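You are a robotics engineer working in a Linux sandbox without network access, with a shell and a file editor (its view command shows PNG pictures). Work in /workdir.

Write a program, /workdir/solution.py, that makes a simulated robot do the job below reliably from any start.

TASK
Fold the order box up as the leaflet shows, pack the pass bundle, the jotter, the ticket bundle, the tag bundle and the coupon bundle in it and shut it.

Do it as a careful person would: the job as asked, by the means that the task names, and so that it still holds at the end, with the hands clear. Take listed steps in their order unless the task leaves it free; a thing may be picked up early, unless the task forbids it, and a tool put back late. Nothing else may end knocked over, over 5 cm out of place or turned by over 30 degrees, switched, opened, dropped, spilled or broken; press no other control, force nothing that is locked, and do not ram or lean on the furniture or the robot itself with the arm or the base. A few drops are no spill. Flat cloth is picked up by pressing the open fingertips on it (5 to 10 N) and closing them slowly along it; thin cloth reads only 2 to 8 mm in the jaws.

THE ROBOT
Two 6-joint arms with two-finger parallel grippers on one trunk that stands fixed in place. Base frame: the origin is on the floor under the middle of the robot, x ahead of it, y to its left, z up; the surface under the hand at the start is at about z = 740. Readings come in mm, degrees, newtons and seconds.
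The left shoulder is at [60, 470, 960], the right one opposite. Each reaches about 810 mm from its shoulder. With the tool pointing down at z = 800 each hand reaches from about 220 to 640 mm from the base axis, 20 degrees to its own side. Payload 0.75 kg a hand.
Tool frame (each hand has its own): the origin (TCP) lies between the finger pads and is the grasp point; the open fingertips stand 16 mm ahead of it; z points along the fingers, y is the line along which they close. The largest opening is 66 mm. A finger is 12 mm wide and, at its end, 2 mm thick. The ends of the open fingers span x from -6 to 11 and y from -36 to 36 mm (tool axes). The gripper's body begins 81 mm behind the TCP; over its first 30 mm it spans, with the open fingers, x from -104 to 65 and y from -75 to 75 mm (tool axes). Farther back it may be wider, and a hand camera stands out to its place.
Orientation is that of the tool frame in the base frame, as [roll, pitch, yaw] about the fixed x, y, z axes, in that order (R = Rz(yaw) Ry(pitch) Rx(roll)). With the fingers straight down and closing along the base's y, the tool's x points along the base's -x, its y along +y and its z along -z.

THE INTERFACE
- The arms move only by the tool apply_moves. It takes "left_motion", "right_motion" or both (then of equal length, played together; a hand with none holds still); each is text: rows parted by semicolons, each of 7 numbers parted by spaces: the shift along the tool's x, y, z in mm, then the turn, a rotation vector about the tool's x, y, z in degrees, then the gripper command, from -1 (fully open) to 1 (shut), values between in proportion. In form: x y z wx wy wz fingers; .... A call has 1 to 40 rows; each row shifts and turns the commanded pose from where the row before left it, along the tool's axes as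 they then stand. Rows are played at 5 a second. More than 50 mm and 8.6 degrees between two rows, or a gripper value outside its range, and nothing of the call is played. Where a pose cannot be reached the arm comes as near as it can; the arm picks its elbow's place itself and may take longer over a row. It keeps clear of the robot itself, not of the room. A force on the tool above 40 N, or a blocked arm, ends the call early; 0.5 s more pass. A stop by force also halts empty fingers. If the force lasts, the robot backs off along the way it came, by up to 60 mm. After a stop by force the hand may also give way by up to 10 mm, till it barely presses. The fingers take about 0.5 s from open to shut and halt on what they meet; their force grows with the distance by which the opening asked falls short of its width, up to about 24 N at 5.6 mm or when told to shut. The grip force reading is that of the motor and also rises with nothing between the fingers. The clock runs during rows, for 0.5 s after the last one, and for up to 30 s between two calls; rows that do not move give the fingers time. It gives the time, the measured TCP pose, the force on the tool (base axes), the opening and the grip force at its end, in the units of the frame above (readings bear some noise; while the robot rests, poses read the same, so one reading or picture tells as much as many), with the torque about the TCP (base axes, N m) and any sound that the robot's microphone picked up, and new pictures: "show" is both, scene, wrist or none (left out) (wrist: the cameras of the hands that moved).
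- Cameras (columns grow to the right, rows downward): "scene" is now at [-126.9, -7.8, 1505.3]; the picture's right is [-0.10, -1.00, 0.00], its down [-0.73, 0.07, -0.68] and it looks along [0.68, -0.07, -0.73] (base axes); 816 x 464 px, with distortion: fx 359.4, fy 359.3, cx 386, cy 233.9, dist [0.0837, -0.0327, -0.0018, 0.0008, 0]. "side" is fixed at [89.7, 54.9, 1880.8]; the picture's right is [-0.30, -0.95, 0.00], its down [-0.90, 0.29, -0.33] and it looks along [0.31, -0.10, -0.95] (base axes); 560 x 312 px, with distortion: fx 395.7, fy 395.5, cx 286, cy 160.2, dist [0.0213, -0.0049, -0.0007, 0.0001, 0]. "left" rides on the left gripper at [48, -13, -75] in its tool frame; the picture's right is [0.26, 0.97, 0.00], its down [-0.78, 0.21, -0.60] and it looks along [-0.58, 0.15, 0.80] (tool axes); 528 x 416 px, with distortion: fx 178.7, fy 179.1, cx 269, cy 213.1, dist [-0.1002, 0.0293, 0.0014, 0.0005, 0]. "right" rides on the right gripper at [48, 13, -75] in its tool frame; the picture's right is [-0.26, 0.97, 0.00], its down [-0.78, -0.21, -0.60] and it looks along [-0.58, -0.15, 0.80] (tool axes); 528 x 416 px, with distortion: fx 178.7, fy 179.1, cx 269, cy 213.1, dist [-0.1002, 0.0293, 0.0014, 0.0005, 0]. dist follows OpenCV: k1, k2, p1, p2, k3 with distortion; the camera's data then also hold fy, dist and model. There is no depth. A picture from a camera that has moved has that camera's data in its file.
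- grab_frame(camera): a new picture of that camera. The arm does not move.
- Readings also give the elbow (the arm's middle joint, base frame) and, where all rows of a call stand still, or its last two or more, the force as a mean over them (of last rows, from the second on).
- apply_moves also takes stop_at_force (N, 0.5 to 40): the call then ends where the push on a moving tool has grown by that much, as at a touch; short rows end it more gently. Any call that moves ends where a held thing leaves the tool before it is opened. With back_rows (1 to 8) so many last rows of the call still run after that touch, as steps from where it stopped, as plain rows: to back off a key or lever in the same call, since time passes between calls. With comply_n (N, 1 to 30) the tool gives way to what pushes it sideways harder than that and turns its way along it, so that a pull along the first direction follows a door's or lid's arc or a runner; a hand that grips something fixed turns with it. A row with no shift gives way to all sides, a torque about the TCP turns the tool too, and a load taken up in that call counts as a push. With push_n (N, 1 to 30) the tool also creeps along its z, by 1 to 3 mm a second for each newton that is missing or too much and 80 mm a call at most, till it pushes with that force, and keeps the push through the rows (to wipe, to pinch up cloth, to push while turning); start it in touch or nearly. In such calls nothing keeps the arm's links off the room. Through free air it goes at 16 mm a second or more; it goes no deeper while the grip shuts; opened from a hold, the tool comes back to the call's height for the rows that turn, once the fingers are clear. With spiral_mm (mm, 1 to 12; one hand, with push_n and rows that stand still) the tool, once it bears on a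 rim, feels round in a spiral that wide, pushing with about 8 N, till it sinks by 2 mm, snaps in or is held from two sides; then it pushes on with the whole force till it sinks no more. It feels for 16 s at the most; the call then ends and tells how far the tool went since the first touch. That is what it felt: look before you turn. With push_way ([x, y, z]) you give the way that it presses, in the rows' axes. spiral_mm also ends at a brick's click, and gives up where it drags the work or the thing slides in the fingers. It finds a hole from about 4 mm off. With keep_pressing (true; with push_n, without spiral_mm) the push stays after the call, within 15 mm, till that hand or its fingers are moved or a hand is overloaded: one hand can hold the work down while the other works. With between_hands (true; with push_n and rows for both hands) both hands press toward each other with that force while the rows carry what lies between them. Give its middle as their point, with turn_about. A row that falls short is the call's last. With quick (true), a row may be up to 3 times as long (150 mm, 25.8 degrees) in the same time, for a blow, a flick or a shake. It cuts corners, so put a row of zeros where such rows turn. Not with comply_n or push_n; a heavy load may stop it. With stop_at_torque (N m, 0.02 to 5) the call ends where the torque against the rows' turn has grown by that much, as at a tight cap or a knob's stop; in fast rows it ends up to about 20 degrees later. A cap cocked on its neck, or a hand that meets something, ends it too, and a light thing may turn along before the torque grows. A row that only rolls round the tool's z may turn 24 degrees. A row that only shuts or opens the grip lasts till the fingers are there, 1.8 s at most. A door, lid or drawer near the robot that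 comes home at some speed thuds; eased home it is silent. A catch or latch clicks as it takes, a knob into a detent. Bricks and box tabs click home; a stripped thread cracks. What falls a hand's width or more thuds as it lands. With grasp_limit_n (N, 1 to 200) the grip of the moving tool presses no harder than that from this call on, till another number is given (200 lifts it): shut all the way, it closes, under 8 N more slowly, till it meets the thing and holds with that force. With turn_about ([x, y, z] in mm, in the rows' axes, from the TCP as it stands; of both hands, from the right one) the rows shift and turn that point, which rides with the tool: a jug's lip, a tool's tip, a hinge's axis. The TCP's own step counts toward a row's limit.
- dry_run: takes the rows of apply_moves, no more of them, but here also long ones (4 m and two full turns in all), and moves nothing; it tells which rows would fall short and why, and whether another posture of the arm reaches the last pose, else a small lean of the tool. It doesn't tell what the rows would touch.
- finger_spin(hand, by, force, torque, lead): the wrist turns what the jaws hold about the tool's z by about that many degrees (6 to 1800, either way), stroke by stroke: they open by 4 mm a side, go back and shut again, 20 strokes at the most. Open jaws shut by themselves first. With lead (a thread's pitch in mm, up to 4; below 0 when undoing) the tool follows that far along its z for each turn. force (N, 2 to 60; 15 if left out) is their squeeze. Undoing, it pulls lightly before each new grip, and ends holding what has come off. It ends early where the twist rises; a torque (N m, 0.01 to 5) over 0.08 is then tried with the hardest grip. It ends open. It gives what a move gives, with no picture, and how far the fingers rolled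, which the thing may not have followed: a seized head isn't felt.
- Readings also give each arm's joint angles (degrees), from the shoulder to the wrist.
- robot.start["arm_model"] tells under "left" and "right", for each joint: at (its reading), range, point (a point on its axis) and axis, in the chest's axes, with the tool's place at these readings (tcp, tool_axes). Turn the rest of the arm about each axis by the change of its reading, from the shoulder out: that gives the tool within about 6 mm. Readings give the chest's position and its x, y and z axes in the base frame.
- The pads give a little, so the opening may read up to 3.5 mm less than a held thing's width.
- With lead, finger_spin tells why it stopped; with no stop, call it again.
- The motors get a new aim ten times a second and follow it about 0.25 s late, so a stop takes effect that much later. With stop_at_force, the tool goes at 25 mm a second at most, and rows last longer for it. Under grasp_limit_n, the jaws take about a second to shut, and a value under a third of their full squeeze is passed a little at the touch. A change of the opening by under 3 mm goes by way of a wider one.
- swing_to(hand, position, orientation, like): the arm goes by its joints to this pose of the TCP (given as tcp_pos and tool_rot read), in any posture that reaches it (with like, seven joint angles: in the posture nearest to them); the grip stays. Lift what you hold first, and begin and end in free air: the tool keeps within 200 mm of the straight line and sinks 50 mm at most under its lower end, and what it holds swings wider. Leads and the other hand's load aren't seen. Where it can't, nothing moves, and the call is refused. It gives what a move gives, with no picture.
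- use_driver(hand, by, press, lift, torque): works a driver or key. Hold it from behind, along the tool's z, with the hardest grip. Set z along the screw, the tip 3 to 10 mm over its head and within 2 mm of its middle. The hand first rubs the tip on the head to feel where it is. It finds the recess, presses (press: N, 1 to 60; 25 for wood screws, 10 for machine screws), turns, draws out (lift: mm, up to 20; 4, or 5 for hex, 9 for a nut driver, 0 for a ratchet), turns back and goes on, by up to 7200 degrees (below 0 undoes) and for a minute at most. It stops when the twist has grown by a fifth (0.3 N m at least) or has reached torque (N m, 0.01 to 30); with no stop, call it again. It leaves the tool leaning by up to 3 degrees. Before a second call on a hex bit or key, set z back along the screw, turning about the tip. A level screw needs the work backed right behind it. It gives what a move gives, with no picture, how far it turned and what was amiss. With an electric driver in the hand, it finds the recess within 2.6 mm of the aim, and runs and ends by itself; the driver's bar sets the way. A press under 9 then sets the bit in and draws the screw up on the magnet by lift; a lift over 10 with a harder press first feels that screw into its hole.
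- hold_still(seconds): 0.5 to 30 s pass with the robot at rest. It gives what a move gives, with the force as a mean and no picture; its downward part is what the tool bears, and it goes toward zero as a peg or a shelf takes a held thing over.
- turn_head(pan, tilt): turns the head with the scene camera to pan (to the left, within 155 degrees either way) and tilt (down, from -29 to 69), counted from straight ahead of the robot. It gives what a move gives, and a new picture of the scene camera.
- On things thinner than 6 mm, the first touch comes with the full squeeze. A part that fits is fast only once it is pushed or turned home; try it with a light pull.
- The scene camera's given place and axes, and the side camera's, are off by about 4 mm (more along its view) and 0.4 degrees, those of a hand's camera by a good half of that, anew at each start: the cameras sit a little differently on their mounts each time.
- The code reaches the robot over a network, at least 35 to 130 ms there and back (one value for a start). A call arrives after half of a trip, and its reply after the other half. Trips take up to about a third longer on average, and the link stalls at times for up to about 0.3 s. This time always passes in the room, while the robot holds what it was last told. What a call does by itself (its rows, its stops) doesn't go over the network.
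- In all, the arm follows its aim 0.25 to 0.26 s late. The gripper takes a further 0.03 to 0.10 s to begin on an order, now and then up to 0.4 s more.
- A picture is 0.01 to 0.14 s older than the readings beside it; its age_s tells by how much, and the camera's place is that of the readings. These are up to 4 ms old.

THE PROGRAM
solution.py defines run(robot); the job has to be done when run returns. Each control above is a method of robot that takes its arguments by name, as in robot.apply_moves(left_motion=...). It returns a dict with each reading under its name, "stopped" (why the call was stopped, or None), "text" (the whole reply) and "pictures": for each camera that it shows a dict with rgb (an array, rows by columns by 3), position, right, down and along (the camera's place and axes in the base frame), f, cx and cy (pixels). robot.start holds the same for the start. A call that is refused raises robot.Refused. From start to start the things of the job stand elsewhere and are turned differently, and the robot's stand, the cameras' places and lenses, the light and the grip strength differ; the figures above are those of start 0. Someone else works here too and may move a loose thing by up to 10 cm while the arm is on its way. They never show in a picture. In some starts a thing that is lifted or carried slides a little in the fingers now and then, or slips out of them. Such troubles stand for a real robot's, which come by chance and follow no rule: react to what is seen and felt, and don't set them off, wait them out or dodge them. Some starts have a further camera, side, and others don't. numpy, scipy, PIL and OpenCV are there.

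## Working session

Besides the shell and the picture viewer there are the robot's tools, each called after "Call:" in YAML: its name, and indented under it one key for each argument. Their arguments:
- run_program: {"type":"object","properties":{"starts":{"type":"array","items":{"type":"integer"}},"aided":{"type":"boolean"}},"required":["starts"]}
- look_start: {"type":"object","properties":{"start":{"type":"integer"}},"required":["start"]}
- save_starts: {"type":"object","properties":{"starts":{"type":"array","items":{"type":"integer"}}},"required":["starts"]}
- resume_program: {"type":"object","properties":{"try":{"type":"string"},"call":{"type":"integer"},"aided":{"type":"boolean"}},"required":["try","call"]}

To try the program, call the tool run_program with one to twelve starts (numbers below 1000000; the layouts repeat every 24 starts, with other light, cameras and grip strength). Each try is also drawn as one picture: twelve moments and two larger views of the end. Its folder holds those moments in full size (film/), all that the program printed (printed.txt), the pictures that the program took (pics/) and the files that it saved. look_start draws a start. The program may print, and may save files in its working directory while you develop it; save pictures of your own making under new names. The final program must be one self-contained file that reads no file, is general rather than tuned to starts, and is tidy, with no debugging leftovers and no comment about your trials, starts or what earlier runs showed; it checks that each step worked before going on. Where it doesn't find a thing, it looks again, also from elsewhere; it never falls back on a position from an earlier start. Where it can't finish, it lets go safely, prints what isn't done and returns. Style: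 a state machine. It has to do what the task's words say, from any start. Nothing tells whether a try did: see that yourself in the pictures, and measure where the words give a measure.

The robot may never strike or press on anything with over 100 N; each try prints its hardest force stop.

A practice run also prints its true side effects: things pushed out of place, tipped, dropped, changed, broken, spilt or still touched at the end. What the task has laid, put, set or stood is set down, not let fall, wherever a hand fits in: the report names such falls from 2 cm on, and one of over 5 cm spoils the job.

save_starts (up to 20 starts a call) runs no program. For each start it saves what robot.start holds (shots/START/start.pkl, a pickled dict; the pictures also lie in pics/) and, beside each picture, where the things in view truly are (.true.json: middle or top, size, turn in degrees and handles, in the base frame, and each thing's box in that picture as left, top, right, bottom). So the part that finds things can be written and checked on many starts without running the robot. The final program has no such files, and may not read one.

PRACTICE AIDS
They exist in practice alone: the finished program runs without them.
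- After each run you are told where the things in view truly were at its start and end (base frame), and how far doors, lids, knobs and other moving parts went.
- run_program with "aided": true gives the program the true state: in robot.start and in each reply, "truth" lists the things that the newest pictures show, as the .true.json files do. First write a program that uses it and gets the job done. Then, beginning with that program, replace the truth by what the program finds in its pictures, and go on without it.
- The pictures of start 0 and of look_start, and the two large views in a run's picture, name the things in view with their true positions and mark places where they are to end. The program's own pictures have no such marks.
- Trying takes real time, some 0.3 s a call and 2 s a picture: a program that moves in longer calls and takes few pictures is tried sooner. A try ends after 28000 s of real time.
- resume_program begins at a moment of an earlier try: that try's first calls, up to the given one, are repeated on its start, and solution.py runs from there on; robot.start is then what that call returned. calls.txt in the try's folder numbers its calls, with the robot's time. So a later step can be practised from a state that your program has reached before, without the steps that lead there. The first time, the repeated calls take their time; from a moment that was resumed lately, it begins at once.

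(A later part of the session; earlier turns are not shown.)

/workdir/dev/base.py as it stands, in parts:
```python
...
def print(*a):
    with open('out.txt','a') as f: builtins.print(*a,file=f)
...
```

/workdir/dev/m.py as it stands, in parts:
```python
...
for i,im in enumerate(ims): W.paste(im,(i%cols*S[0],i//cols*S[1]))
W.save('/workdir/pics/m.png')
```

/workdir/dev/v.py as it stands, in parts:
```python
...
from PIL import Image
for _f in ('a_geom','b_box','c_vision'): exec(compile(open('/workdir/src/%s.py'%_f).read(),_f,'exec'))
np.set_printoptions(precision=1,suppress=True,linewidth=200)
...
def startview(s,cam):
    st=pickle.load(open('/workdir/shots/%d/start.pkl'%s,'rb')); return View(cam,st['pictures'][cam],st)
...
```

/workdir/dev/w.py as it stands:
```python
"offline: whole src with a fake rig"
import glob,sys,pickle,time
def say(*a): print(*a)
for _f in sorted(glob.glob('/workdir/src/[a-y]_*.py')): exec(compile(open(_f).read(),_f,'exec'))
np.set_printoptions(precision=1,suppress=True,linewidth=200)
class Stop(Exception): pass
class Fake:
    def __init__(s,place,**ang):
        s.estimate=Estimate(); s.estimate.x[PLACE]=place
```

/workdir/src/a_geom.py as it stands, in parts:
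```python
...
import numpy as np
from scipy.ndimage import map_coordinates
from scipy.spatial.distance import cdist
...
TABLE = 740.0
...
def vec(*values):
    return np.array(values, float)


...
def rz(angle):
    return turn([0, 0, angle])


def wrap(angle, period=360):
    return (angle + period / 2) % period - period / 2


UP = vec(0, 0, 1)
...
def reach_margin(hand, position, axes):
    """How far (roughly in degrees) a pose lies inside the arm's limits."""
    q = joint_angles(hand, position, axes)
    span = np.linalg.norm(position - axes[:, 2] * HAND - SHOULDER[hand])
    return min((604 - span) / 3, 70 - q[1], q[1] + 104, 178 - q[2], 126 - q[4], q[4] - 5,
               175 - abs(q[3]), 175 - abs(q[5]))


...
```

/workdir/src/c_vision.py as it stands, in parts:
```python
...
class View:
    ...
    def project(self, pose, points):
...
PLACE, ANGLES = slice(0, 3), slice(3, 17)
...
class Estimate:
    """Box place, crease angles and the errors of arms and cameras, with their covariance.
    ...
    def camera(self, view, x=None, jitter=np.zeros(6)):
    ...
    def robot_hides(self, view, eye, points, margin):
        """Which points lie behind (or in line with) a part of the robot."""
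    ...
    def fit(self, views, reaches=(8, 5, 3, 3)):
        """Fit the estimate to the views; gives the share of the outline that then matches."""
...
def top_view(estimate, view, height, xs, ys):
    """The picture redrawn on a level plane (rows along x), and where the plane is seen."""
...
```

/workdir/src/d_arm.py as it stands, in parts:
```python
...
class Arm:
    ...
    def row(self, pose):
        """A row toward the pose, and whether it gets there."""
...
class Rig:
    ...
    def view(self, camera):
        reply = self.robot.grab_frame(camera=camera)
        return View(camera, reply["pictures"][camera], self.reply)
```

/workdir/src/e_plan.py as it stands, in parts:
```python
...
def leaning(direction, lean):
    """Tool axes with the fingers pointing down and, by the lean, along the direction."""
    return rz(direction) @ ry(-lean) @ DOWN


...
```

```bash
cd /workdir && cat > dev/t7.py <<'EOF'
exec(open('/workdir/dev/w.py').read())
import json
def truth(s):
    th={}
    for c in ['scene','left','right','side']:
        try: d=json.load(open(f'/workdir/shots/{s}/pics/000_{c}.true.json'))
        except Exception as e: continue
        for t in d['things']: th[t['name']]=t
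    return th
print(truth(0)['jotter'],truth(0)['tag bundle'])
for s in range(24):
    th=truth(s); b=th.get('order box'); line='%2d box %s %4d |'%(s,b['centre'][:2],wrap(b['yaw']+180))
    for n in ('pass bundle','jotter','ticket bundle','tag bundle','coupon bundle'):
        if n not in th: line+='  ---------------- |'; continue
        t=th[n]; c=vec(*t['centre']); hand='left' if c[1]>b['centre'][1] else 'right'
        long=t['yaw']+(0 if t['size'][0]>t['size'][1] else 90)
        need=None
        for lean in range(0,60,5):
            if any(reach_margin(hand,c+UP*dz,leaning(long+f,lean*sg))>2 for f in (0,180) for sg in (1,-1) for dz in (10,)): need=lean; break
        line+=' %4d %4d %4d L%-4s|'%(c[0],c[1],wrap(long,180),need)
    print(line)
EOF
python3 dev/t7.py
```

```text
{'name': 'jotter', 'centre': [547.0, 389.0, 748.0], 'size': [89.0, 51.0, 16.0], 'yaw': 61.0, 'tilt': 0, 'foot_top_z': [740.0, 756.0], 'box': [113, 167, 149, 190]} {'name': 'tag bundle', 'centre': [353.0, -396.0, 748.0], 'size': [80.0, 45.0, 16.0], 'yaw': -115.0, 'tilt': 0, 'foot_top_z': [740.0, 756.0], 'box': [388, 152, 416, 171]}
 0 box [429.0, -9.0]   16 |  344  384   69 L0   |  547  389   61 L0   |  256 -279  -85 L0   |  353 -396   65 L0   |  571 -435  -55 L0   |
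 1 box [375.0, 85.0]    9 |  401  463  -84 L0   |  558  455   58 L0   |  535 -418  -17 L0   |  618 -243    2 L5   |  412 -341   14 L0   |
 2 box [411.0, 80.0]    8 |  373  376  -28 L0   |  561  384   42 L0   |  626 -300  -62 L0   |  332 -444  -84 L0   |  509 -386   44 L0   |
 3 box [467.0, 58.0]   -8 |  311  389   57 L0   |  520  360  -12 L0   |  379 -480  -46 L0   |  557 -350    9 L0   |  546 -469  -33 L0   |
 4 box [473.0, -9.0]   -3 |  288  448  -90 L0   |  497  366  -81 L0   |  301 -449  -28 L0   |  449 -498  -62 L0   |  287 -366   -1 L0   |
 5 box [351.0, 1.0]   34 |  375  290  -29 L0   |  501  418  -65 L0   |  554 -429    4 L0   |  611 -322  -53 L0   |  311 -352  -78 L0   |
 6 box [417.0, 192.0]  -26 |  350  456   51 L0   |  517  429  -12 L0   |  469 -415  -30 L0   |  267 -333  -48 L0   |  407 -212   78 L0   |
 7 box [388.0, 69.0]   19 |  326  441  -39 L0   |  283  308  -61 L0   |  255 -315  -77 L0   |  542 -436  -45 L0   |  386 -413  -86 L0   |
 8 box [322.0, -22.0]    3 |  349  387  -53 L0   |  377  275  -89 L0   |  681 -368  -26 L15  |  305 -474   -4 L0   |  548 -436  -77 L0   |
 9 box [379.0, 79.0]   19 |  345  397   38 L0   |  472  413   24 L0   |  321 -290  -11 L0   |  460 -398  -89 L0   |  645 -343   11 L5   |
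10 box [430.0, 64.0]  -25 |  372  379  -22 L0   |  592  468   87 L0   |  301 -394   88 L0   |  416 -356  -71 L0   |  579 -182   -4 L0   |
11 box [415.0, 85.0]  -30 |  356  373  -15 L0   |  650  256    9 L15  |  308 -334   24 L0   |  460 -380    5 L0   |  571 -178  -86 L0   |
12 box [379.0, 168.0]  -26 |  282  460  -81 L0   |  580  442    8 L0   |  511 -430   26 L0   |  340 -268   53 L0   |  364 -401  -44 L0   |
13 box [396.0, 129.0]   24 |  280  387   17 L0   |  457  434   44 L0   |  475 -329   22 L0   |  335 -487  -35 L0   |  631 -307  -76 L0   |
14 box [349.0, 162.0]    6 |  260  430  -65 L0   |  567  387  -67 L0   |  351 -279  -35 L0   |  445 -409   76 L0   |  625 -249  -68 LNone|
15 box [465.0, 72.0]    5 |  376  459  -65 L0   |  514  382   29 L0   |  559 -406  -77 L0   |  312 -467   70 L0   |  345 -328  -61 L0   |
16 box [355.0, -29.0]  -27 |  326  323   -9 L0   |  445  409   60 L0   |  434 -422   75 L0   |  537 -433  -67 L0   |  524 -286  -24 L0   |
17 box [353.0, -62.0]   13 |  361  237  -36 L0   |  580  320   22 L0   |  255 -612   85 L0   |  329 -493   18 L0   |  517 -464  -10 L0   |
18 box [388.0, -62.0]  -21 |  320  214   28 L0   |  519  336  -39 L0   |  305 -466   -3 L0   |  509 -497  -84 L0   |  673 -378   69 L20  |
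19 box [332.0, -69.0]   15 |  293  215  -59 L0   |  452  295  -46 L0   |  253 -507   58 L0   |  392 -508   20 L0   |  636 -550   -2 L0   |
20 box [342.0, 149.0]  -22 |  288  468  -22 L0   |  584  410   82 L0   |  307 -329   16 L0   |  559  -83   -5 L20  |  606 -295   32 L0   |
21 box [432.0, 58.0]  -28 |  314  324   22 L0   |  450  337   42 L0   |  358 -450   -8 L0   |  282 -345   40 L0   |  652 -446  -26 L0   |
22 box [408.0, -107.0]  -10 |  343  255   75 L0   |  501  178  -69 L0   |  614 -530   40 L0   |  299 -540    2 L0   |  676 -382  -51 L20  |
23 box [365.0, 129.0]    0 |  520  348   43 L0   |  336  457   13 L0   |  298 -346  -32 L0   |  451 -383  -69 L0   |  568 -299  -61 L0   |
```

```bash
cd /workdir && cat > dev/t8.py <<'EOF'
exec(open('/workdir/dev/v.py').read())
ims=[]
for s in range(24):
    v=startview(s,'scene'); E=Estimate()
    xs,ys=np.arange(1000,150,-4.),np.arange(750,-800,-4.)
    rgb,seen=top_view(E,v,TABLE,xs,ys); im=np.ascontiguousarray((255*(rgb/255)**0.8).astype(np.uint8))
    for x in (400,600,800): cv2.line(im,(0,int((1000-x)/4)),(400,int((1000-x)/4)),(255,0,0),1)
    for y in (-400,-200,0,200,400): cv2.line(im,(int((750-y)/4),0),(int((750-y)/4),8),(0,0,255),1); cv2.line(im,(int((750-y)/4),96),(int((750-y)/4),104),(0,0,255),1)
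    cv2.putText(im,str(s),(3,15),0,0.5,(255,0,0),1); ims.append(im)
Image.fromarray(np.vstack([np.hstack(ims[i*4:i*4+4]) for i in range(6)])).save('/workdir/pics/m.png')
EOF
python3 dev/t8.py
```

```text
(no output)
```

View /workdir/pics/m.png

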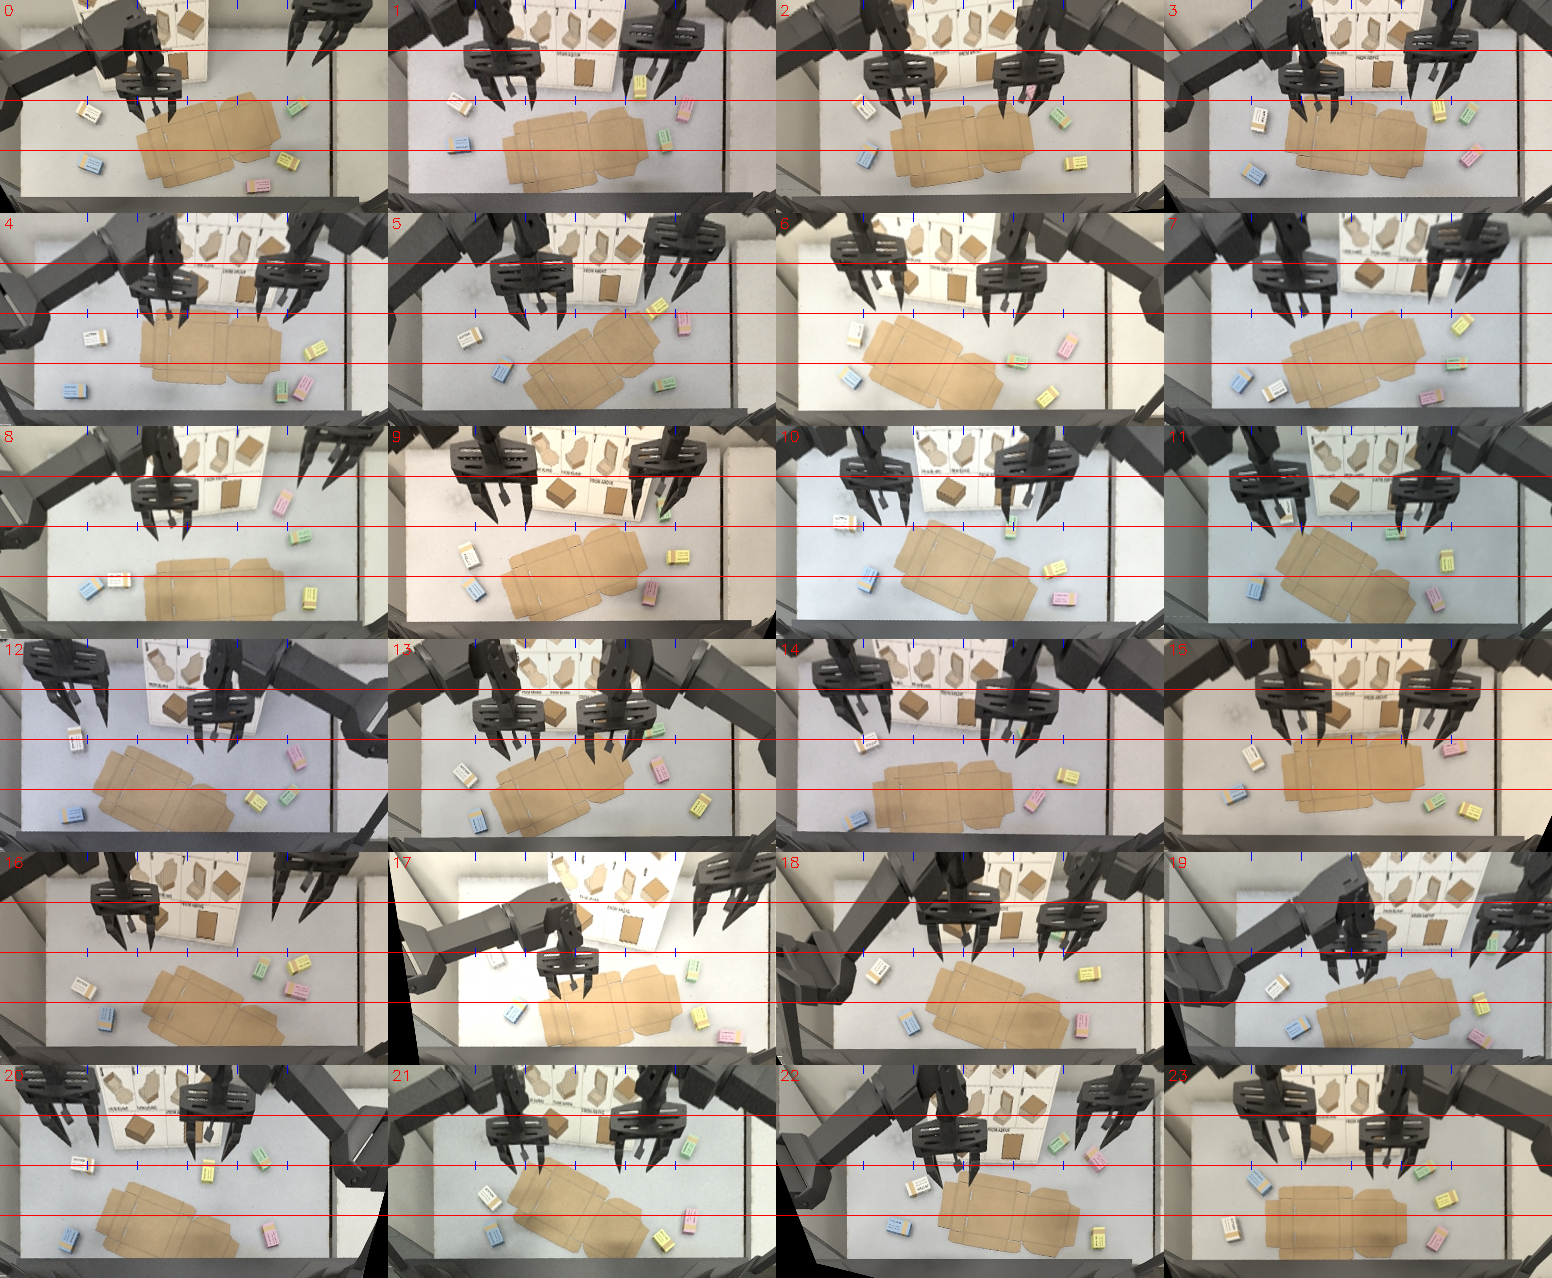

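```bash
cd /workdir && cat > dev/t9.py <<'EOF'
exec(open('/workdir/dev/v.py').read())
N=('pass bundle','jotter','ticket bundle','tag bundle','coupon bundle')
rows=[]
for s in range(24):
    th=truth(s); E=Estimate(); row=[]
    for cam in ('scene','hand'):
      for n in N:
        t=th[n]; v=startview(s,cam if cam=='scene' else 'left' if t['centre'][1]>100 else 'right')
        u,w=np.meshgrid(np.arange(-65,65,1.),np.arange(-32,32,1.)); P=vec(*t['centre'][:2],756)+np.stack([u,-w,0*u],-1)@rz(t['yaw']).T
        px=v.project(E.camera(v),P).astype(np.float32); row.append(cv2.remap(v.rgb,px[...,0],px[...,1],cv2.INTER_CUBIC))
    rows.append(np.hstack(row))
Image.fromarray(np.vstack(rows)).save('/workdir/pics/m.png')
for n in N: print(n,{tuple(truth(s)[n]['size']) for s in range(24)})
EOF
python3 dev/t9.py
```

```text
pass bundle {(89.0, 51.0, 16.0)}
jotter {(89.0, 51.0, 16.0)}
ticket bundle {(90.0, 45.0, 16.0)}
tag bundle {(80.0, 45.0, 16.0)}
coupon bundle {(80.0, 40.0, 16.0)}
```

View /workdir/pics/m.png

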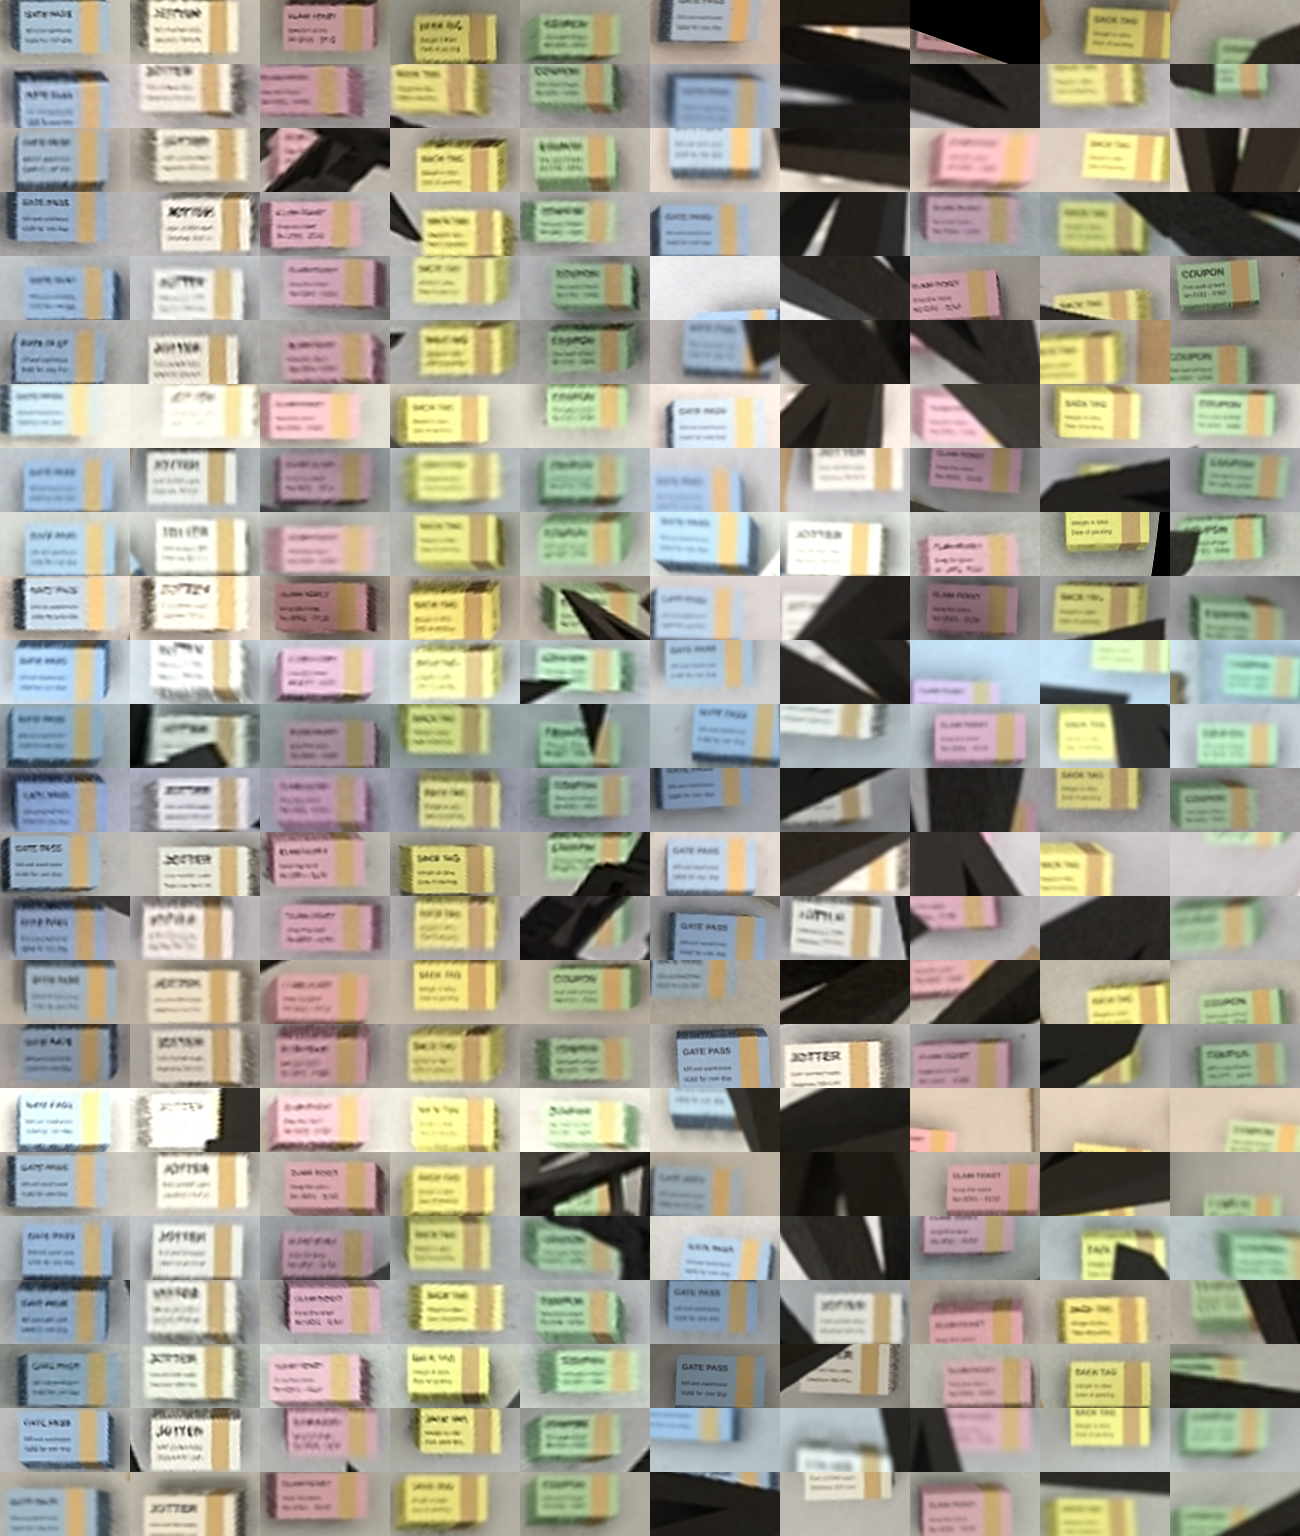

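```bash
cd /workdir && cat > dev/t10.py <<'EOF'
exec(open('/workdir/dev/v.py').read())
np.set_printoptions(precision=2)
N=('pass bundle','jotter','ticket bundle','tag bundle','coupon bundle')
def feat(rgb):
    r,g,b=np.moveaxis(np.log(rgb+10.),-1,0); return np.stack([r-b,(2*g-r-b)*0.6,(r+g+b)/3],-1)
out=[]
for n in N:
    P=[]
    for s in range(24):
        th=truth(s); E=Estimate(); v=startview(s,'scene'); E.x[PLACE]=*th['order box']['centre'][:2],wrap(th['order box']['yaw']+180); E.cov[PLACE,PLACE]=np.diag([1,1,.1]); E.fit([v],(10,6,4,3))
        t=th[n]
        u,w=np.meshgrid(np.arange(-75,75,1.),np.arange(-55,55,1.)); Q=vec(*t['centre'][:2],756)+np.stack([u,-w,0*u],-1)@rz(t['yaw']).T
        if E.robot_hides(v,E.camera(v)[0],Q[::10,::10].reshape(-1,3),0).mean()>0.1: continue
        px=v.project(E.camera(v),Q).astype(np.float32); f=feat(cv2.remap(v.rgb,px[...,0],px[...,1],cv2.INTER_CUBIC))
        ring=(abs(u)>62)|(abs(w)>42); f=f-np.median(f[ring],0)
        P.append(f)
    ref=np.mean(P,0)
    for it in range(3):
        A=[]
        for f in P:
            sc=cv2.matchTemplate(np.pad(f,((15,15),(15,15),(0,0))).astype(np.float32),ref.astype(np.float32),cv2.TM_CCORR); i,j=np.unravel_index(sc.argmax(),sc.shape); A.append(np.roll(f,(15-i,15-j),(0,1)))
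        ref=np.mean(A,0)
    L,W=t['size'][:2]; prof=ref[45:65].mean(0)
    print(n,len(P),'body',ref[45:65,45:80].mean((0,1)),'sd',np.std([a[45:65,45:80].mean((0,1)) for a in A],0),'band',ref[45:65,int(75+.29*L)-3:int(75+.29*L)+4].mean((0,1)))
    out.append(np.hstack([np.clip(128+ref[...,k]*200,0,255) for k in range(3)]))
    if n=='pass bundle': print(prof[25:130:2,0])
im=np.vstack(out).astype(np.uint8); Image.fromarray(im).resize((900,1100)).save('/workdir/pics/m.png')
C=[]
for s in range(24):
    th=truth(s); E=Estimate(); v=startview(s,'scene'); b=th['order box']; xs=b['centre'][0]+np.arange(-40,40,4.); ys=b['centre'][1]+np.arange(-40,40,4.)
    a=np.median(feat(top_view(E,v,743,xs,ys)[0]).reshape(-1,3),0); t=np.median(feat(top_view(E,v,743,np.arange(250,600,10.),np.r_[np.arange(-520,-380,10.),np.arange(300,500,10.)])[0]).reshape(-1,3),0); C.append(a-t)
print('card',np.mean(C,0),np.std(C,0))
EOF
python3 dev/t10.py
```

```text
pass bundle 24 body [-0.28  0.01 -0.06] sd [0.04 0.01 0.02] band [ 0.45  0.11 -0.09]
[-0.18 -0.25 -0.26 -0.24 -0.25 -0.27 -0.28 -0.28 -0.28 -0.27 -0.27 -0.27 -0.27 -0.28 -0.28 -0.28 -0.27 -0.28 -0.28 -0.27 -0.28 -0.27 -0.27 -0.28 -0.28 -0.28 -0.28 -0.28 -0.28 -0.27 -0.24 -0.16 -0.02
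  0.16  0.32  0.42  0.46  0.47  0.46  0.42  0.32  0.15 -0.03 -0.17 -0.24 -0.24 -0.22 -0.19 -0.15 -0.09 -0.05 -0.03 -0.02]
jotter 22 body [0.04 0.01 0.15] sd [0.03 0.01 0.04] band [ 0.45  0.11 -0.08]
ticket bundle 22 body [ 0.13 -0.18 -0.02] sd [0.02 0.01 0.04] band [ 0.47  0.1  -0.11]
tag bundle 22 body [0.46 0.26 0.03] sd [0.04 0.02 0.03] band [ 0.49  0.12 -0.11]
coupon bundle 16 body [ 0.03  0.22 -0.11] sd [0.01 0.02 0.03] band [ 0.46  0.12 -0.11]
card [ 0.47  0.07 -0.23] [0.01 0.   0.03]
```

View /workdir/pics/m.png

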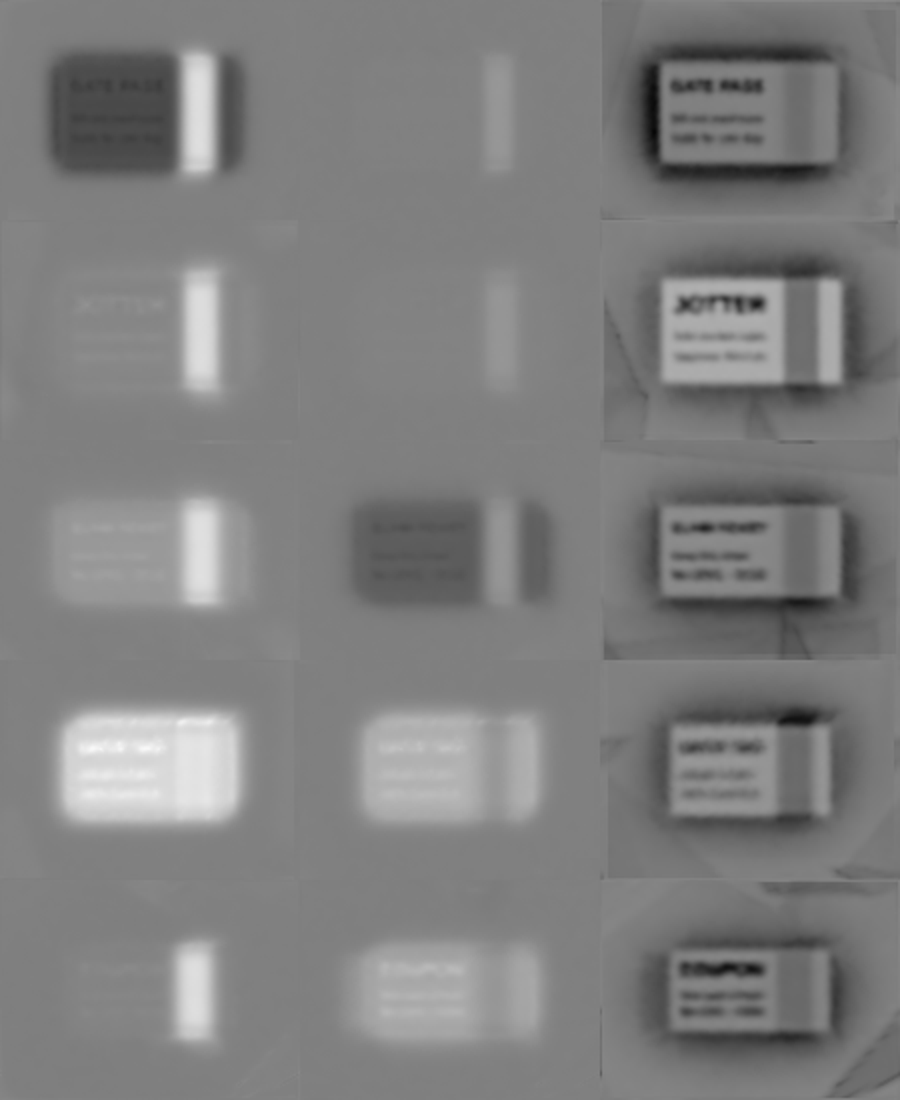

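```bash
cd /workdir && cat > src/c_wbundles.py <<'EOF'
# ----------------------------------------------------- seeing the bundles
# Colours are differences from the table's, on the scales of log_colours().

BUNDLE_HEIGHT = 16.0
BUNDLES = {
    "pass bundle": (89, 51, (-0.28, 0.01, -0.03)),
    "jotter": (89, 51, (0.04, 0.01, 0.09)),
    "ticket bundle": (90, 45, (0.13, -0.18, -0.01)),
    "tag bundle": (80, 45, (0.46, 0.26, 0.02)),
    "coupon bundle": (80, 40, (0.03, 0.22, -0.05)),
}
BAND_COLOUR, CARD_COLOUR, TABLE_COLOUR = (0.46, 0.11, -0.05), (0.47, 0.07, -0.12), (0, 0, 0)


def log_colours(rgb):
    """Warmth, greenness and lightness, on which a colour cast only adds a constant."""
    r, g, b = np.moveaxis(np.log(rgb + 10), -1, 0)
    return np.stack([r - b, 0.6 * (2 * g - r - b), (r + g + b) / 6])


def match_bundle(estimate, view, name, centre, reach, cell, yaws, floor=0.0, ground=TABLE_COLOUR, taken=()):
    """The place (x, y, yaw) within reach of the centre where the bundle matches best, and how well (0 to 1)."""
    length, width, colour = BUNDLES[name]
    pad = int(np.hypot(length / 2 + 10, width / 2 + 10) / cell) + 1
    xs, ys = (c + cell * np.arange(-int(r / cell) - pad, int(r / cell) + pad + 1) for c, r in zip(centre, reach))
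    rgb, seen = top_view(estimate, view, TABLE + floor + BUNDLE_HEIGHT - 4, xs, ys)
    seen &= rgb.mean(2) > 0.3 * np.percentile(view.light, 75)
    colours = log_colours(rgb) * seen
    shape = [next_fast_len(n) for n in seen.shape]
    layers = rfft2(np.float32([seen, (colours**2).sum(0), *colours]), shape)
    palette = np.float32([ground, colour, BAND_COLOUR])
    offsets = np.stack(np.meshgrid(*[cell * np.arange(pad, -pad - 1, -1)] * 2, indexing="ij"), -1)
    grid = np.stack(np.meshgrid(xs[pad:-pad], ys[pad:-pad], indexing="ij"), -1)
    free = np.all([grid[..., 0] > 0] + [np.linalg.norm(grid - place[:2], axis=2) > 40 for place in taken], 0)
    best = (vec(*centre[:2], 0), 0.0)
    for yaw in yaws:
        u, v = np.moveaxis(offsets @ rz(yaw)[:2, :2], -1, 0)
        patch = lambda middle, a, b: (np.clip((a - abs(u - middle)) / cell + 0.5, 0, 1)
                                      * np.clip((b - abs(v)) / cell + 0.5, 0, 1))
        whole, band = patch(0, length / 2, width / 2), patch(0.277 * length, 0.1 * length, width / 2)
        regions = np.float32([patch(0, length / 2 + 10, width / 2 + 10) - whole, whole - band, band])
        sums = irfft2(rfft2(regions, shape)[:, None] * layers, shape)[..., 2 * pad:len(xs), 2 * pad:len(ys)]
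        counts, count = sums[:, 0], sums[:, 0].sum(0) + 1
        shown, drawn = sums[:, 2:].sum(0), np.tensordot(palette.T, counts, 1)
        shared = np.tensordot(palette, sums[:, 2:], 2) - (shown * drawn).sum(0) / count
        spread = sums[:, 1].sum(0) + np.tensordot((palette**2).sum(1), counts, 1) - (shown**2 + drawn**2).sum(0) / count
        visible = np.min(counts / regions.sum((1, 2))[:, None, None], 0)
        scores = 2 * shared / (spread + 0.1) * np.clip(visible / 0.45, 0, 1) * free
        i, j = np.unravel_index(scores.argmax(), scores.shape)
        if scores[i, j] > best[1]:
            best = vec(*grid[i, j], yaw), scores[i, j]
    return best


def spot_bundle(estimate, view, name, centre, reach, **where):
    """Search coarsely, then finely."""
    place, _ = match_bundle(estimate, view, name, centre, reach, 4.0, range(-180, 180, 12), **where)
    return match_bundle(estimate, view, name, place, (8, 8), 1.0, place[2] + np.arange(-12, 13, 2), **where)


EOF
sed -i 's/^from scipy.ndimage import map_coordinates/from scipy.fft import irfft2, next_fast_len, rfft2\nfrom scipy.ndimage import map_coordinates/' src/a_geom.py
sed -i "s/('a_geom','b_box','c_vision')/('a_geom','b_box','c_vision','c_wbundles')/" dev/v.py
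cat > dev/t11.py <<'EOF'
exec(open('/workdir/dev/v.py').read())
for s in range(24):
    th=truth(s); E=Estimate(); v=startview(s,'scene'); E.x[PLACE]=*th['order box']['centre'][:2],wrap(th['order box']['yaw']+180); E.cov[PLACE,PLACE]=np.diag([1,1,.1]); E.fit([v],(10,6,4,3))
    line='%2d'%s; t0=time.time()
    for n in BUNDLES:
        p,sc=spot_bundle(E,v,n,(470,-20),(270,630)); t=th[n]
        p2,sc2=spot_bundle(E,v,n,(470,-20),(270,630),taken=[vec(*t['centre'])])
        line+=' | %4.0f %4.0f %.2f/%.2f'%(np.linalg.norm(p[:2]-t['centre'][:2]),wrap(p[2]-t['yaw']),sc,sc2)
    print(line,'%.1f'%(time.time()-t0))
EOF
python3 dev/t11.py
```

```text
 0 |    2    1 0.74/0.59 |   51 -179 0.77/0.77 |    1   -1 0.68/0.57 |    4    1 0.73/0.63 |    3    1 0.66/0.56 2.1
 1 |   11    2 0.69/0.56 |    3   -2 0.75/0.62 |    5   -1 0.75/0.61 |   35   96 0.59/0.52 |    4    0 0.68/0.55 2.1
 2 |    7    0 0.75/0.57 |    2    2 0.79/0.79 |  721  -76 0.57/0.57 |    3    0 0.68/0.61 |    9    2 0.68/0.52 2.1
 3 |    2   -1 0.75/0.61 |  194   68 0.70/0.70 |    1    0 0.74/0.60 |    9   -1 0.74/0.50 |    3   -1 0.72/0.57 2.2
 4 |    4    2 0.72/0.56 |    1   -3 0.73/0.69 |    3    0 0.69/0.56 |    6    0 0.70/0.57 |    3    1 0.68/0.55 2.1
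 5 |    6   -1 0.75/0.59 |    6    1 0.72/0.67 |    7    2 0.68/0.53 |    4    1 0.72/0.49 |    2   -2 0.70/0.57 2.0
 6 |    1    1 0.64/0.52 |  871  -18 0.73/0.73 |    5    0 0.74/0.59 |    6    0 0.69/0.65 |    6   -2 0.72/0.52 2.0
 7 |    8   -1 0.76/0.59 |    7    3 0.73/0.73 |    2    1 0.70/0.54 |    4    1 0.76/0.61 |    4    0 0.66/0.57 2.0
 8 |    8   -1 0.75/0.58 |    0   -1 0.74/0.69 |    5    0 0.74/0.60 |    5    0 0.70/0.51 |    6   -1 0.67/0.53 2.0
 9 |    3    0 0.69/0.58 |   52 -180 0.77/0.77 |    2   -1 0.72/0.55 |    5    1 0.67/0.50 |  803   29 0.51/0.51 2.0
10 |    7   -2 0.72/0.56 |    7    1 0.72/0.74 |    7    0 0.64/0.56 |    8   -1 0.68/0.49 |   41  178 0.63/0.63 2.0
11 |    6   -1 0.71/0.52 |  681   15 0.68/0.68 |    4    2 0.74/0.54 |    5   -1 0.75/0.47 |  593   72 0.52/0.52 2.0
12 |    3   -1 0.70/0.55 |  896  126 0.70/0.70 |    6    0 0.72/0.56 |    5   -1 0.74/0.50 |    3    0 0.74/0.59 2.1
13 |    4    1 0.76/0.59 |    2    0 0.78/0.71 |    4    0 0.67/0.53 |    4    1 0.73/0.57 |   12    6 0.61/0.53 2.0
14 |    2    1 0.72/0.57 |   10   -1 0.75/0.70 |    2    1 0.75/0.59 |    9    0 0.71/0.49 |  818 -176 0.53/0.53 2.1
15 |    4    1 0.75/0.56 |    6    1 0.80/0.70 |    8    1 0.65/0.55 |    9    0 0.67/0.55 |    4   -1 0.71/0.60 2.0
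16 |    5   -1 0.73/0.58 |    1   -2 0.79/0.69 |    8   -3 0.69/0.56 |    7    1 0.66/0.52 |    4    0 0.71/0.59 2.0
17 |    9    0 0.64/0.59 |  419   54 0.77/0.77 |    3    1 0.57/0.60 |    7   -2 0.67/0.59 |  429  -84 0.62/0.62 2.0
18 |    2    0 0.76/0.61 |   11   -1 0.74/0.70 |    4    1 0.65/0.58 |    6    0 0.66/0.50 |  772   71 0.58/0.58 2.1
19 |    4   -1 0.77/0.60 |    7   -2 0.74/0.71 |    7   -8 0.70/0.62 |    7    0 0.71/0.49 |  826  136 0.57/0.57 2.0
20 |    8   -2 0.72/0.60 |    1    0 0.73/0.71 |    5    0 0.66/0.54 |    5   -1 0.76/0.47 |    4    0 0.64/0.54 2.1
21 |    3    0 0.77/0.62 |    3    0 0.79/0.71 |    5    0 0.65/0.59 |    4    0 0.66/0.65 |    7    0 0.69/0.50 2.3
22 |    2    1 0.76/0.60 |    7   -1 0.72/0.71 |   13    2 0.75/0.58 |    7    0 0.67/0.51 |    5    3 0.65/0.57 2.3
23 |    4    1 0.76/0.54 |  831  -45 0.73/0.73 |    3    0 0.74/0.61 |    6    1 0.72/0.54 |    4    1 0.65/0.49 2.1
```

```bash
cd /workdir && python3 - <<'EOF'
s=open('src/c_wbundles.py').read()
a=s.index('BUNDLES = {'); b=s.index('def match_bundle')
s=s[:a]+'''BUNDLES = {
    "pass bundle": (89, 51, (-0.28, 0.02, -0.05, 0.12)),
    "jotter": (89, 51, (0.04, 0.02, 0.13, 0.2)),
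    "ticket bundle": (90, 45, (0.13, -0.36, -0.02, 0.12)),
    "tag bundle": (80, 45, (0.46, 0.52, 0.02, 0.12)),
    "coupon bundle": (80, 40, (0.03, 0.44, -0.08, 0.12)),
}
BAND_COLOUR, CARD_COLOUR, TABLE_COLOUR = (0.46, 0.22, -0.07, 0), (0.47, 0.14, -0.18, 0), (0, 0, 0, 0)


def log_colours(rgb, cell):
    """Warmth, greenness, lightness and fine print; a colour cast only adds a constant to them."""
    r, g, b = np.moveaxis(np.log(rgb + 10), -1, 0)
    light = (r + g + b) / 3
    size = 2 * int(5 / cell) + 1
    strokes = cv2.morphologyEx(light, cv2.MORPH_BLACKHAT, np.ones((size, size), np.uint8))
    return np.stack([r - b, 1.2 * (2 * g - r - b), 0.8 * cv2.dilate(light, None) if 0 else 0.8 * (light + strokes),
                     cv2.GaussianBlur(np.minimum(3 * strokes, 0.5), (0, 0), 4 / cell)])


'''+s[b:]
s=s.replace("log_colours(rgb) * seen","log_colours(rgb, cell) * seen")
open('src/c_wbundles.py','w').write(s)
EOF
python3 dev/t11.py
```

```text
 0 |    3   -1 0.68/0.53 |    3    1 0.63/0.53 |    1   -1 0.70/0.41 |    4    1 0.70/0.53 |    2    1 0.61/0.43 2.6
 1 |    5    0 0.64/0.50 |    4   -2 0.61/0.49 |    5    1 0.69/0.48 |  229   12 0.55/0.55 |    3    0 0.63/0.49 2.6
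 2 |    9    0 0.68/0.46 |    5   -4 0.62/0.51 |  309  -28 0.41/0.41 |    3    0 0.68/0.52 |    8    2 0.62/0.43 2.6
 3 |    2   -1 0.67/0.53 |    7   -2 0.61/0.51 |    1    0 0.65/0.40 |    9    1 0.70/0.52 |    4   -1 0.62/0.42 2.4
 4 |    4    2 0.66/0.50 |    5    1 0.61/0.52 |    3    0 0.64/0.41 |    5    0 0.66/0.54 |    3    1 0.65/0.43 2.4
 5 |    7   -1 0.70/0.49 |    7    1 0.63/0.52 |    7    2 0.64/0.40 |    4    1 0.68/0.57 |    1   -2 0.67/0.43 2.5
 6 |    1    1 0.56/0.47 |  851  168 0.48/0.48 |    5    0 0.66/0.42 |    5    0 0.64/0.55 |    6    0 0.67/0.44 3.0
 7 |    9   -1 0.68/0.50 |    6    3 0.60/0.51 |    2    1 0.67/0.34 |    6    1 0.72/0.51 |    3    0 0.61/0.50 2.8
 8 |    9   -1 0.68/0.49 |   11   -1 0.63/0.50 |    5    0 0.66/0.44 |    5    0 0.66/0.50 |    6   -1 0.60/0.40 2.8
 9 |    3    0 0.62/0.49 |    6   -6 0.56/0.51 |    1   -1 0.70/0.42 |    5    1 0.65/0.37 |  202   79 0.41/0.41 3.1
10 |    7   -4 0.65/0.49 |   11    1 0.61/0.49 |    7    0 0.67/0.41 |    9   -1 0.64/0.53 |    4   -2 0.54/0.48 2.9
11 |    6   -1 0.62/0.47 |  679   17 0.51/0.51 |    4    0 0.71/0.35 |    5   -1 0.71/0.47 |   13  -18 0.54/0.46 2.6
12 |    4   -1 0.63/0.47 |    7   -6 0.64/0.49 |    6    0 0.67/0.37 |    5   -1 0.71/0.53 |    1    0 0.64/0.44 2.9
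13 |    4    1 0.71/0.53 |    2    0 0.60/0.53 |    5    2 0.65/0.38 |    4    1 0.70/0.52 |   11    6 0.66/0.44 2.7
14 |    4    1 0.63/0.49 |   10   -3 0.62/0.47 |    2    1 0.68/0.43 |    9    0 0.68/0.35 |  249  -38 0.45/0.45 2.2
15 |    6    1 0.68/0.49 |    6    1 0.58/0.49 |    9   -1 0.63/0.40 |    9    0 0.65/0.56 |    4    1 0.65/0.44 2.8
16 |    5   -1 0.67/0.53 |    2   -2 0.66/0.52 |    8   -1 0.67/0.40 |    6    1 0.63/0.50 |    4    0 0.62/0.41 3.0
17 |    9    0 0.60/0.45 |  990 -116 0.49/0.49 |    3    1 0.58/0.44 |    6    0 0.64/0.49 |  194   34 0.48/0.48 3.2
18 |    1    0 0.67/0.52 |    9   -1 0.62/0.51 |    4    1 0.64/0.40 |    6    0 0.65/0.37 |  208   27 0.40/0.40 2.8
19 |    5   -1 0.72/0.48 |    9   -2 0.62/0.51 |    7   -6 0.65/0.48 |    8    0 0.68/0.39 |  258   20 0.44/0.44 2.8
20 |    8   -2 0.64/0.54 |    6    2 0.64/0.51 |    5    0 0.65/0.42 |    6   -1 0.72/0.49 |    4   -2 0.57/0.49 3.1
21 |    3    0 0.70/0.49 |    3   -2 0.61/0.53 |    5    2 0.64/0.43 |    4    0 0.64/0.49 |    9    0 0.59/0.43 3.0
22 |    2    1 0.71/0.54 |   10   -1 0.62/0.55 |   13    4 0.68/0.40 |    7    0 0.65/0.49 |    4    1 0.56/0.39 3.0
23 |    4    1 0.67/0.45 |    6    1 0.60/0.51 |    3    0 0.67/0.35 |    7    1 0.68/0.50 |    4    1 0.57/0.42 2.7
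```

```bash
cd /workdir && python3 - <<'EOF'
s=open('src/c_wbundles.py').read()
s=s.replace("0.8 * cv2.dilate(light, None) if 0 else ","")
s=s.replace("""        scores = 2 * shared / (spread + 0.1) * np.clip(visible / 0.45, 0, 1) * free
""","""        means = sums[:, 2:] / (counts[:, None] + 1)
        steps, expected = means[1:] - means[0], palette[1:] - palette[0]
        likeness = np.tensordot(expected, steps, 2) / np.sqrt((expected**2).sum() * (steps**2).sum((0, 1)) + 1e-6)
        scores = 2 * shared / (spread + 0.1) * np.maximum(likeness, 0)**6 * np.clip(visible / 0.45, 0, 1) * free
""")
open('src/c_wbundles.py','w').write(s)
s=open('dev/t11.py').read()
s=s.replace("%.2f/%.2f'%(","%.2f/%.2f %4d %4d'%(").replace("sc,sc2)","sc,sc2,p2[0],p2[1])")
open('dev/t11.py','w').write(s)
EOF
python3 dev/t11.py
```

```text
 0 |    7    1 0.41/0.23  280  -79 |    8   -3 0.51/0.25  337  390 |    7    1 0.47/0.11  324 -445 |    7   -1 0.62/0.28  577 -447 |    5   -1 0.46/0.17  342 -385 3.4
 1 |    9    2 0.56/0.29  264 -198 |   14    0 0.46/0.22  537 -429 |    8   -3 0.52/0.26  496 -403 |   31   20 0.37/0.29  407 -339 |    6    0 0.49/0.23  579 -225 3.0
 2 |   13   -4 0.57/0.30  295 -176 |   10   -8 0.51/0.21  382  373 |  195  102 0.12/0.12  482 -432 |    3    0 0.62/0.27  497 -399 |   11    8 0.53/0.17  321 -440 3.0
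 3 |    9    3 0.41/0.31  310  123 |   10    0 0.46/0.26  304  397 |    8   -2 0.40/0.12  534 -389 |   10   -1 0.62/0.25  556 -474 |    8   -5 0.39/0.15  545 -335 3.2
 4 |    8   -2 0.47/0.32  310   49 |   11    1 0.50/0.24  243 -363 |    9   -6 0.41/0.18  264 -423 |    6    0 0.60/0.23  283 -363 |    6   -1 0.49/0.17  448 -511 3.5
 5 |   15   -9 0.56/0.25  332 -215 |   10    1 0.49/0.24  511  371 |   10    0 0.51/0.20  512 -426 |    4    1 0.62/0.29  311 -347 |    3   -2 0.52/0.14  598 -324 3.0
 6 |   10    1 0.33/0.26  511  372 |   11    0 0.30/0.26  344  466 |   11   -2 0.42/0.13  253 -363 |    6   -4 0.44/0.26  412 -193 |    7   -2 0.57/0.14  268 -340 2.9
 7 |   12   -3 0.59/0.25  321 -205 |   10   -1 0.47/0.24  269  356 |    5   -1 0.49/0.13  354 -444 |    3   -1 0.59/0.26  384 -427 |    7   -2 0.53/0.25  230 -353 2.9
 8 |   13   -1 0.59/0.28  370  224 |   14    1 0.50/0.24  693 -358 |    9   -4 0.42/0.15  510 -426 |    7    0 0.60/0.25  543 -412 |    9   -3 0.51/0.16  298 -460 2.8
 9 |   10    2 0.37/0.29  330 -226 |   12    0 0.40/0.26  360  386 |    6   13 0.53/0.17  276 -279 |    7    1 0.62/0.20  464 -358 |  202   33 0.15/0.15  452 -402 2.8
10 |   12   -4 0.53/0.24  326  390 |   15    1 0.48/0.22  326  392 |    9   -2 0.54/0.13  575 -212 |    9    1 0.60/0.34  573 -177 |   36  162 0.36/0.33  539 -180 2.8
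11 |   13   -7 0.52/0.25  265  149 |  312  131 0.21/0.21  361  373 |    7    0 0.59/0.09  487 -342 |    6    1 0.64/0.08  386  366 |  222   78 0.16/0.16  455 -367 2.9
12 |   13    9 0.43/0.24  264  300 |   11   -2 0.54/0.21  378 -392 |   10   -2 0.58/0.11  368 -217 |    8   -1 0.62/0.25  375 -412 |    5   -2 0.44/0.18  328 -254 3.2
13 |   14   -9 0.51/0.29  606    0 |   12    0 0.49/0.23  284  395 |    7    2 0.55/0.09  371 -469 |    5    3 0.53/0.13  438  412 |  346  -84 0.14/0.14  340 -495 2.7
14 |    9    3 0.53/0.26  274  367 |    9   -3 0.45/0.24  558  434 |    8    9 0.46/0.19  310 -254 |   11    0 0.64/0.21  565  402 |  251  -86 0.16/0.16  433 -410 2.6
15 |    9    1 0.61/0.26  293  147 |   14   -5 0.45/0.22  350  501 |   11   -3 0.49/0.14  326 -412 |   11    0 0.61/0.31  339 -323 |    7    1 0.49/0.21  296 -456 2.6
16 |   11   -1 0.50/0.27  279  324 |    8    0 0.50/0.24  327  313 |   10   -3 0.60/0.09  558 -388 |    8    1 0.59/0.26  537 -292 |    3    0 0.40/0.17  521 -433 2.6
17 |   13   -6 0.46/0.29  328 -397 |  988 -140 0.24/0.24  262 -615 |    7   -3 0.39/0.11  303 -459 |    6   -2 0.59/0.24  393  219 |    7    0 0.39/0.24  322 -479 2.9
18 |   13  -12 0.40/0.26  272 -412 |   11    1 0.47/0.24  317  224 |    8   -1 0.49/0.13  259 -458 |    7    0 0.63/0.19  504 -457 |  213   41 0.17/0.17  495 -495 2.7
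19 |   11   -3 0.57/0.23  312  168 |   14    0 0.50/0.24  492  261 |   11   -4 0.48/0.11  440 -479 |    9    0 0.64/0.17  475  270 |  261    6 0.18/0.18  381 -495 2.4
20 |   14   -2 0.55/0.26  237  472 |   11    2 0.52/0.26  237  475 |    8    4 0.53/0.13  617 -340 |    5   -3 0.54/0.28  590 -308 |   11    8 0.51/0.13  552  -82 2.2
21 |   11  -10 0.43/0.23  429  292 |   12    0 0.48/0.26  667 -433 |    7   -2 0.47/0.21  316 -441 |    6    0 0.58/0.27  669 -453 |   12   -2 0.36/0.22  271 -337 2.4
22 |    7    1 0.49/0.29  327  209 |    9    1 0.51/0.24  336  258 |   15    2 0.59/0.11  715 -412 |    9    0 0.58/0.25  681 -395 |    8    1 0.38/0.15  296 -521 2.4
23 |   12  -13 0.41/0.31  484  322 |   13   -1 0.42/0.24  293  443 |   10    2 0.37/0.18  609 -296 |    8   -1 0.63/0.26  571 -312 |    8   -1 0.48/0.15  445 -387 2.4
```

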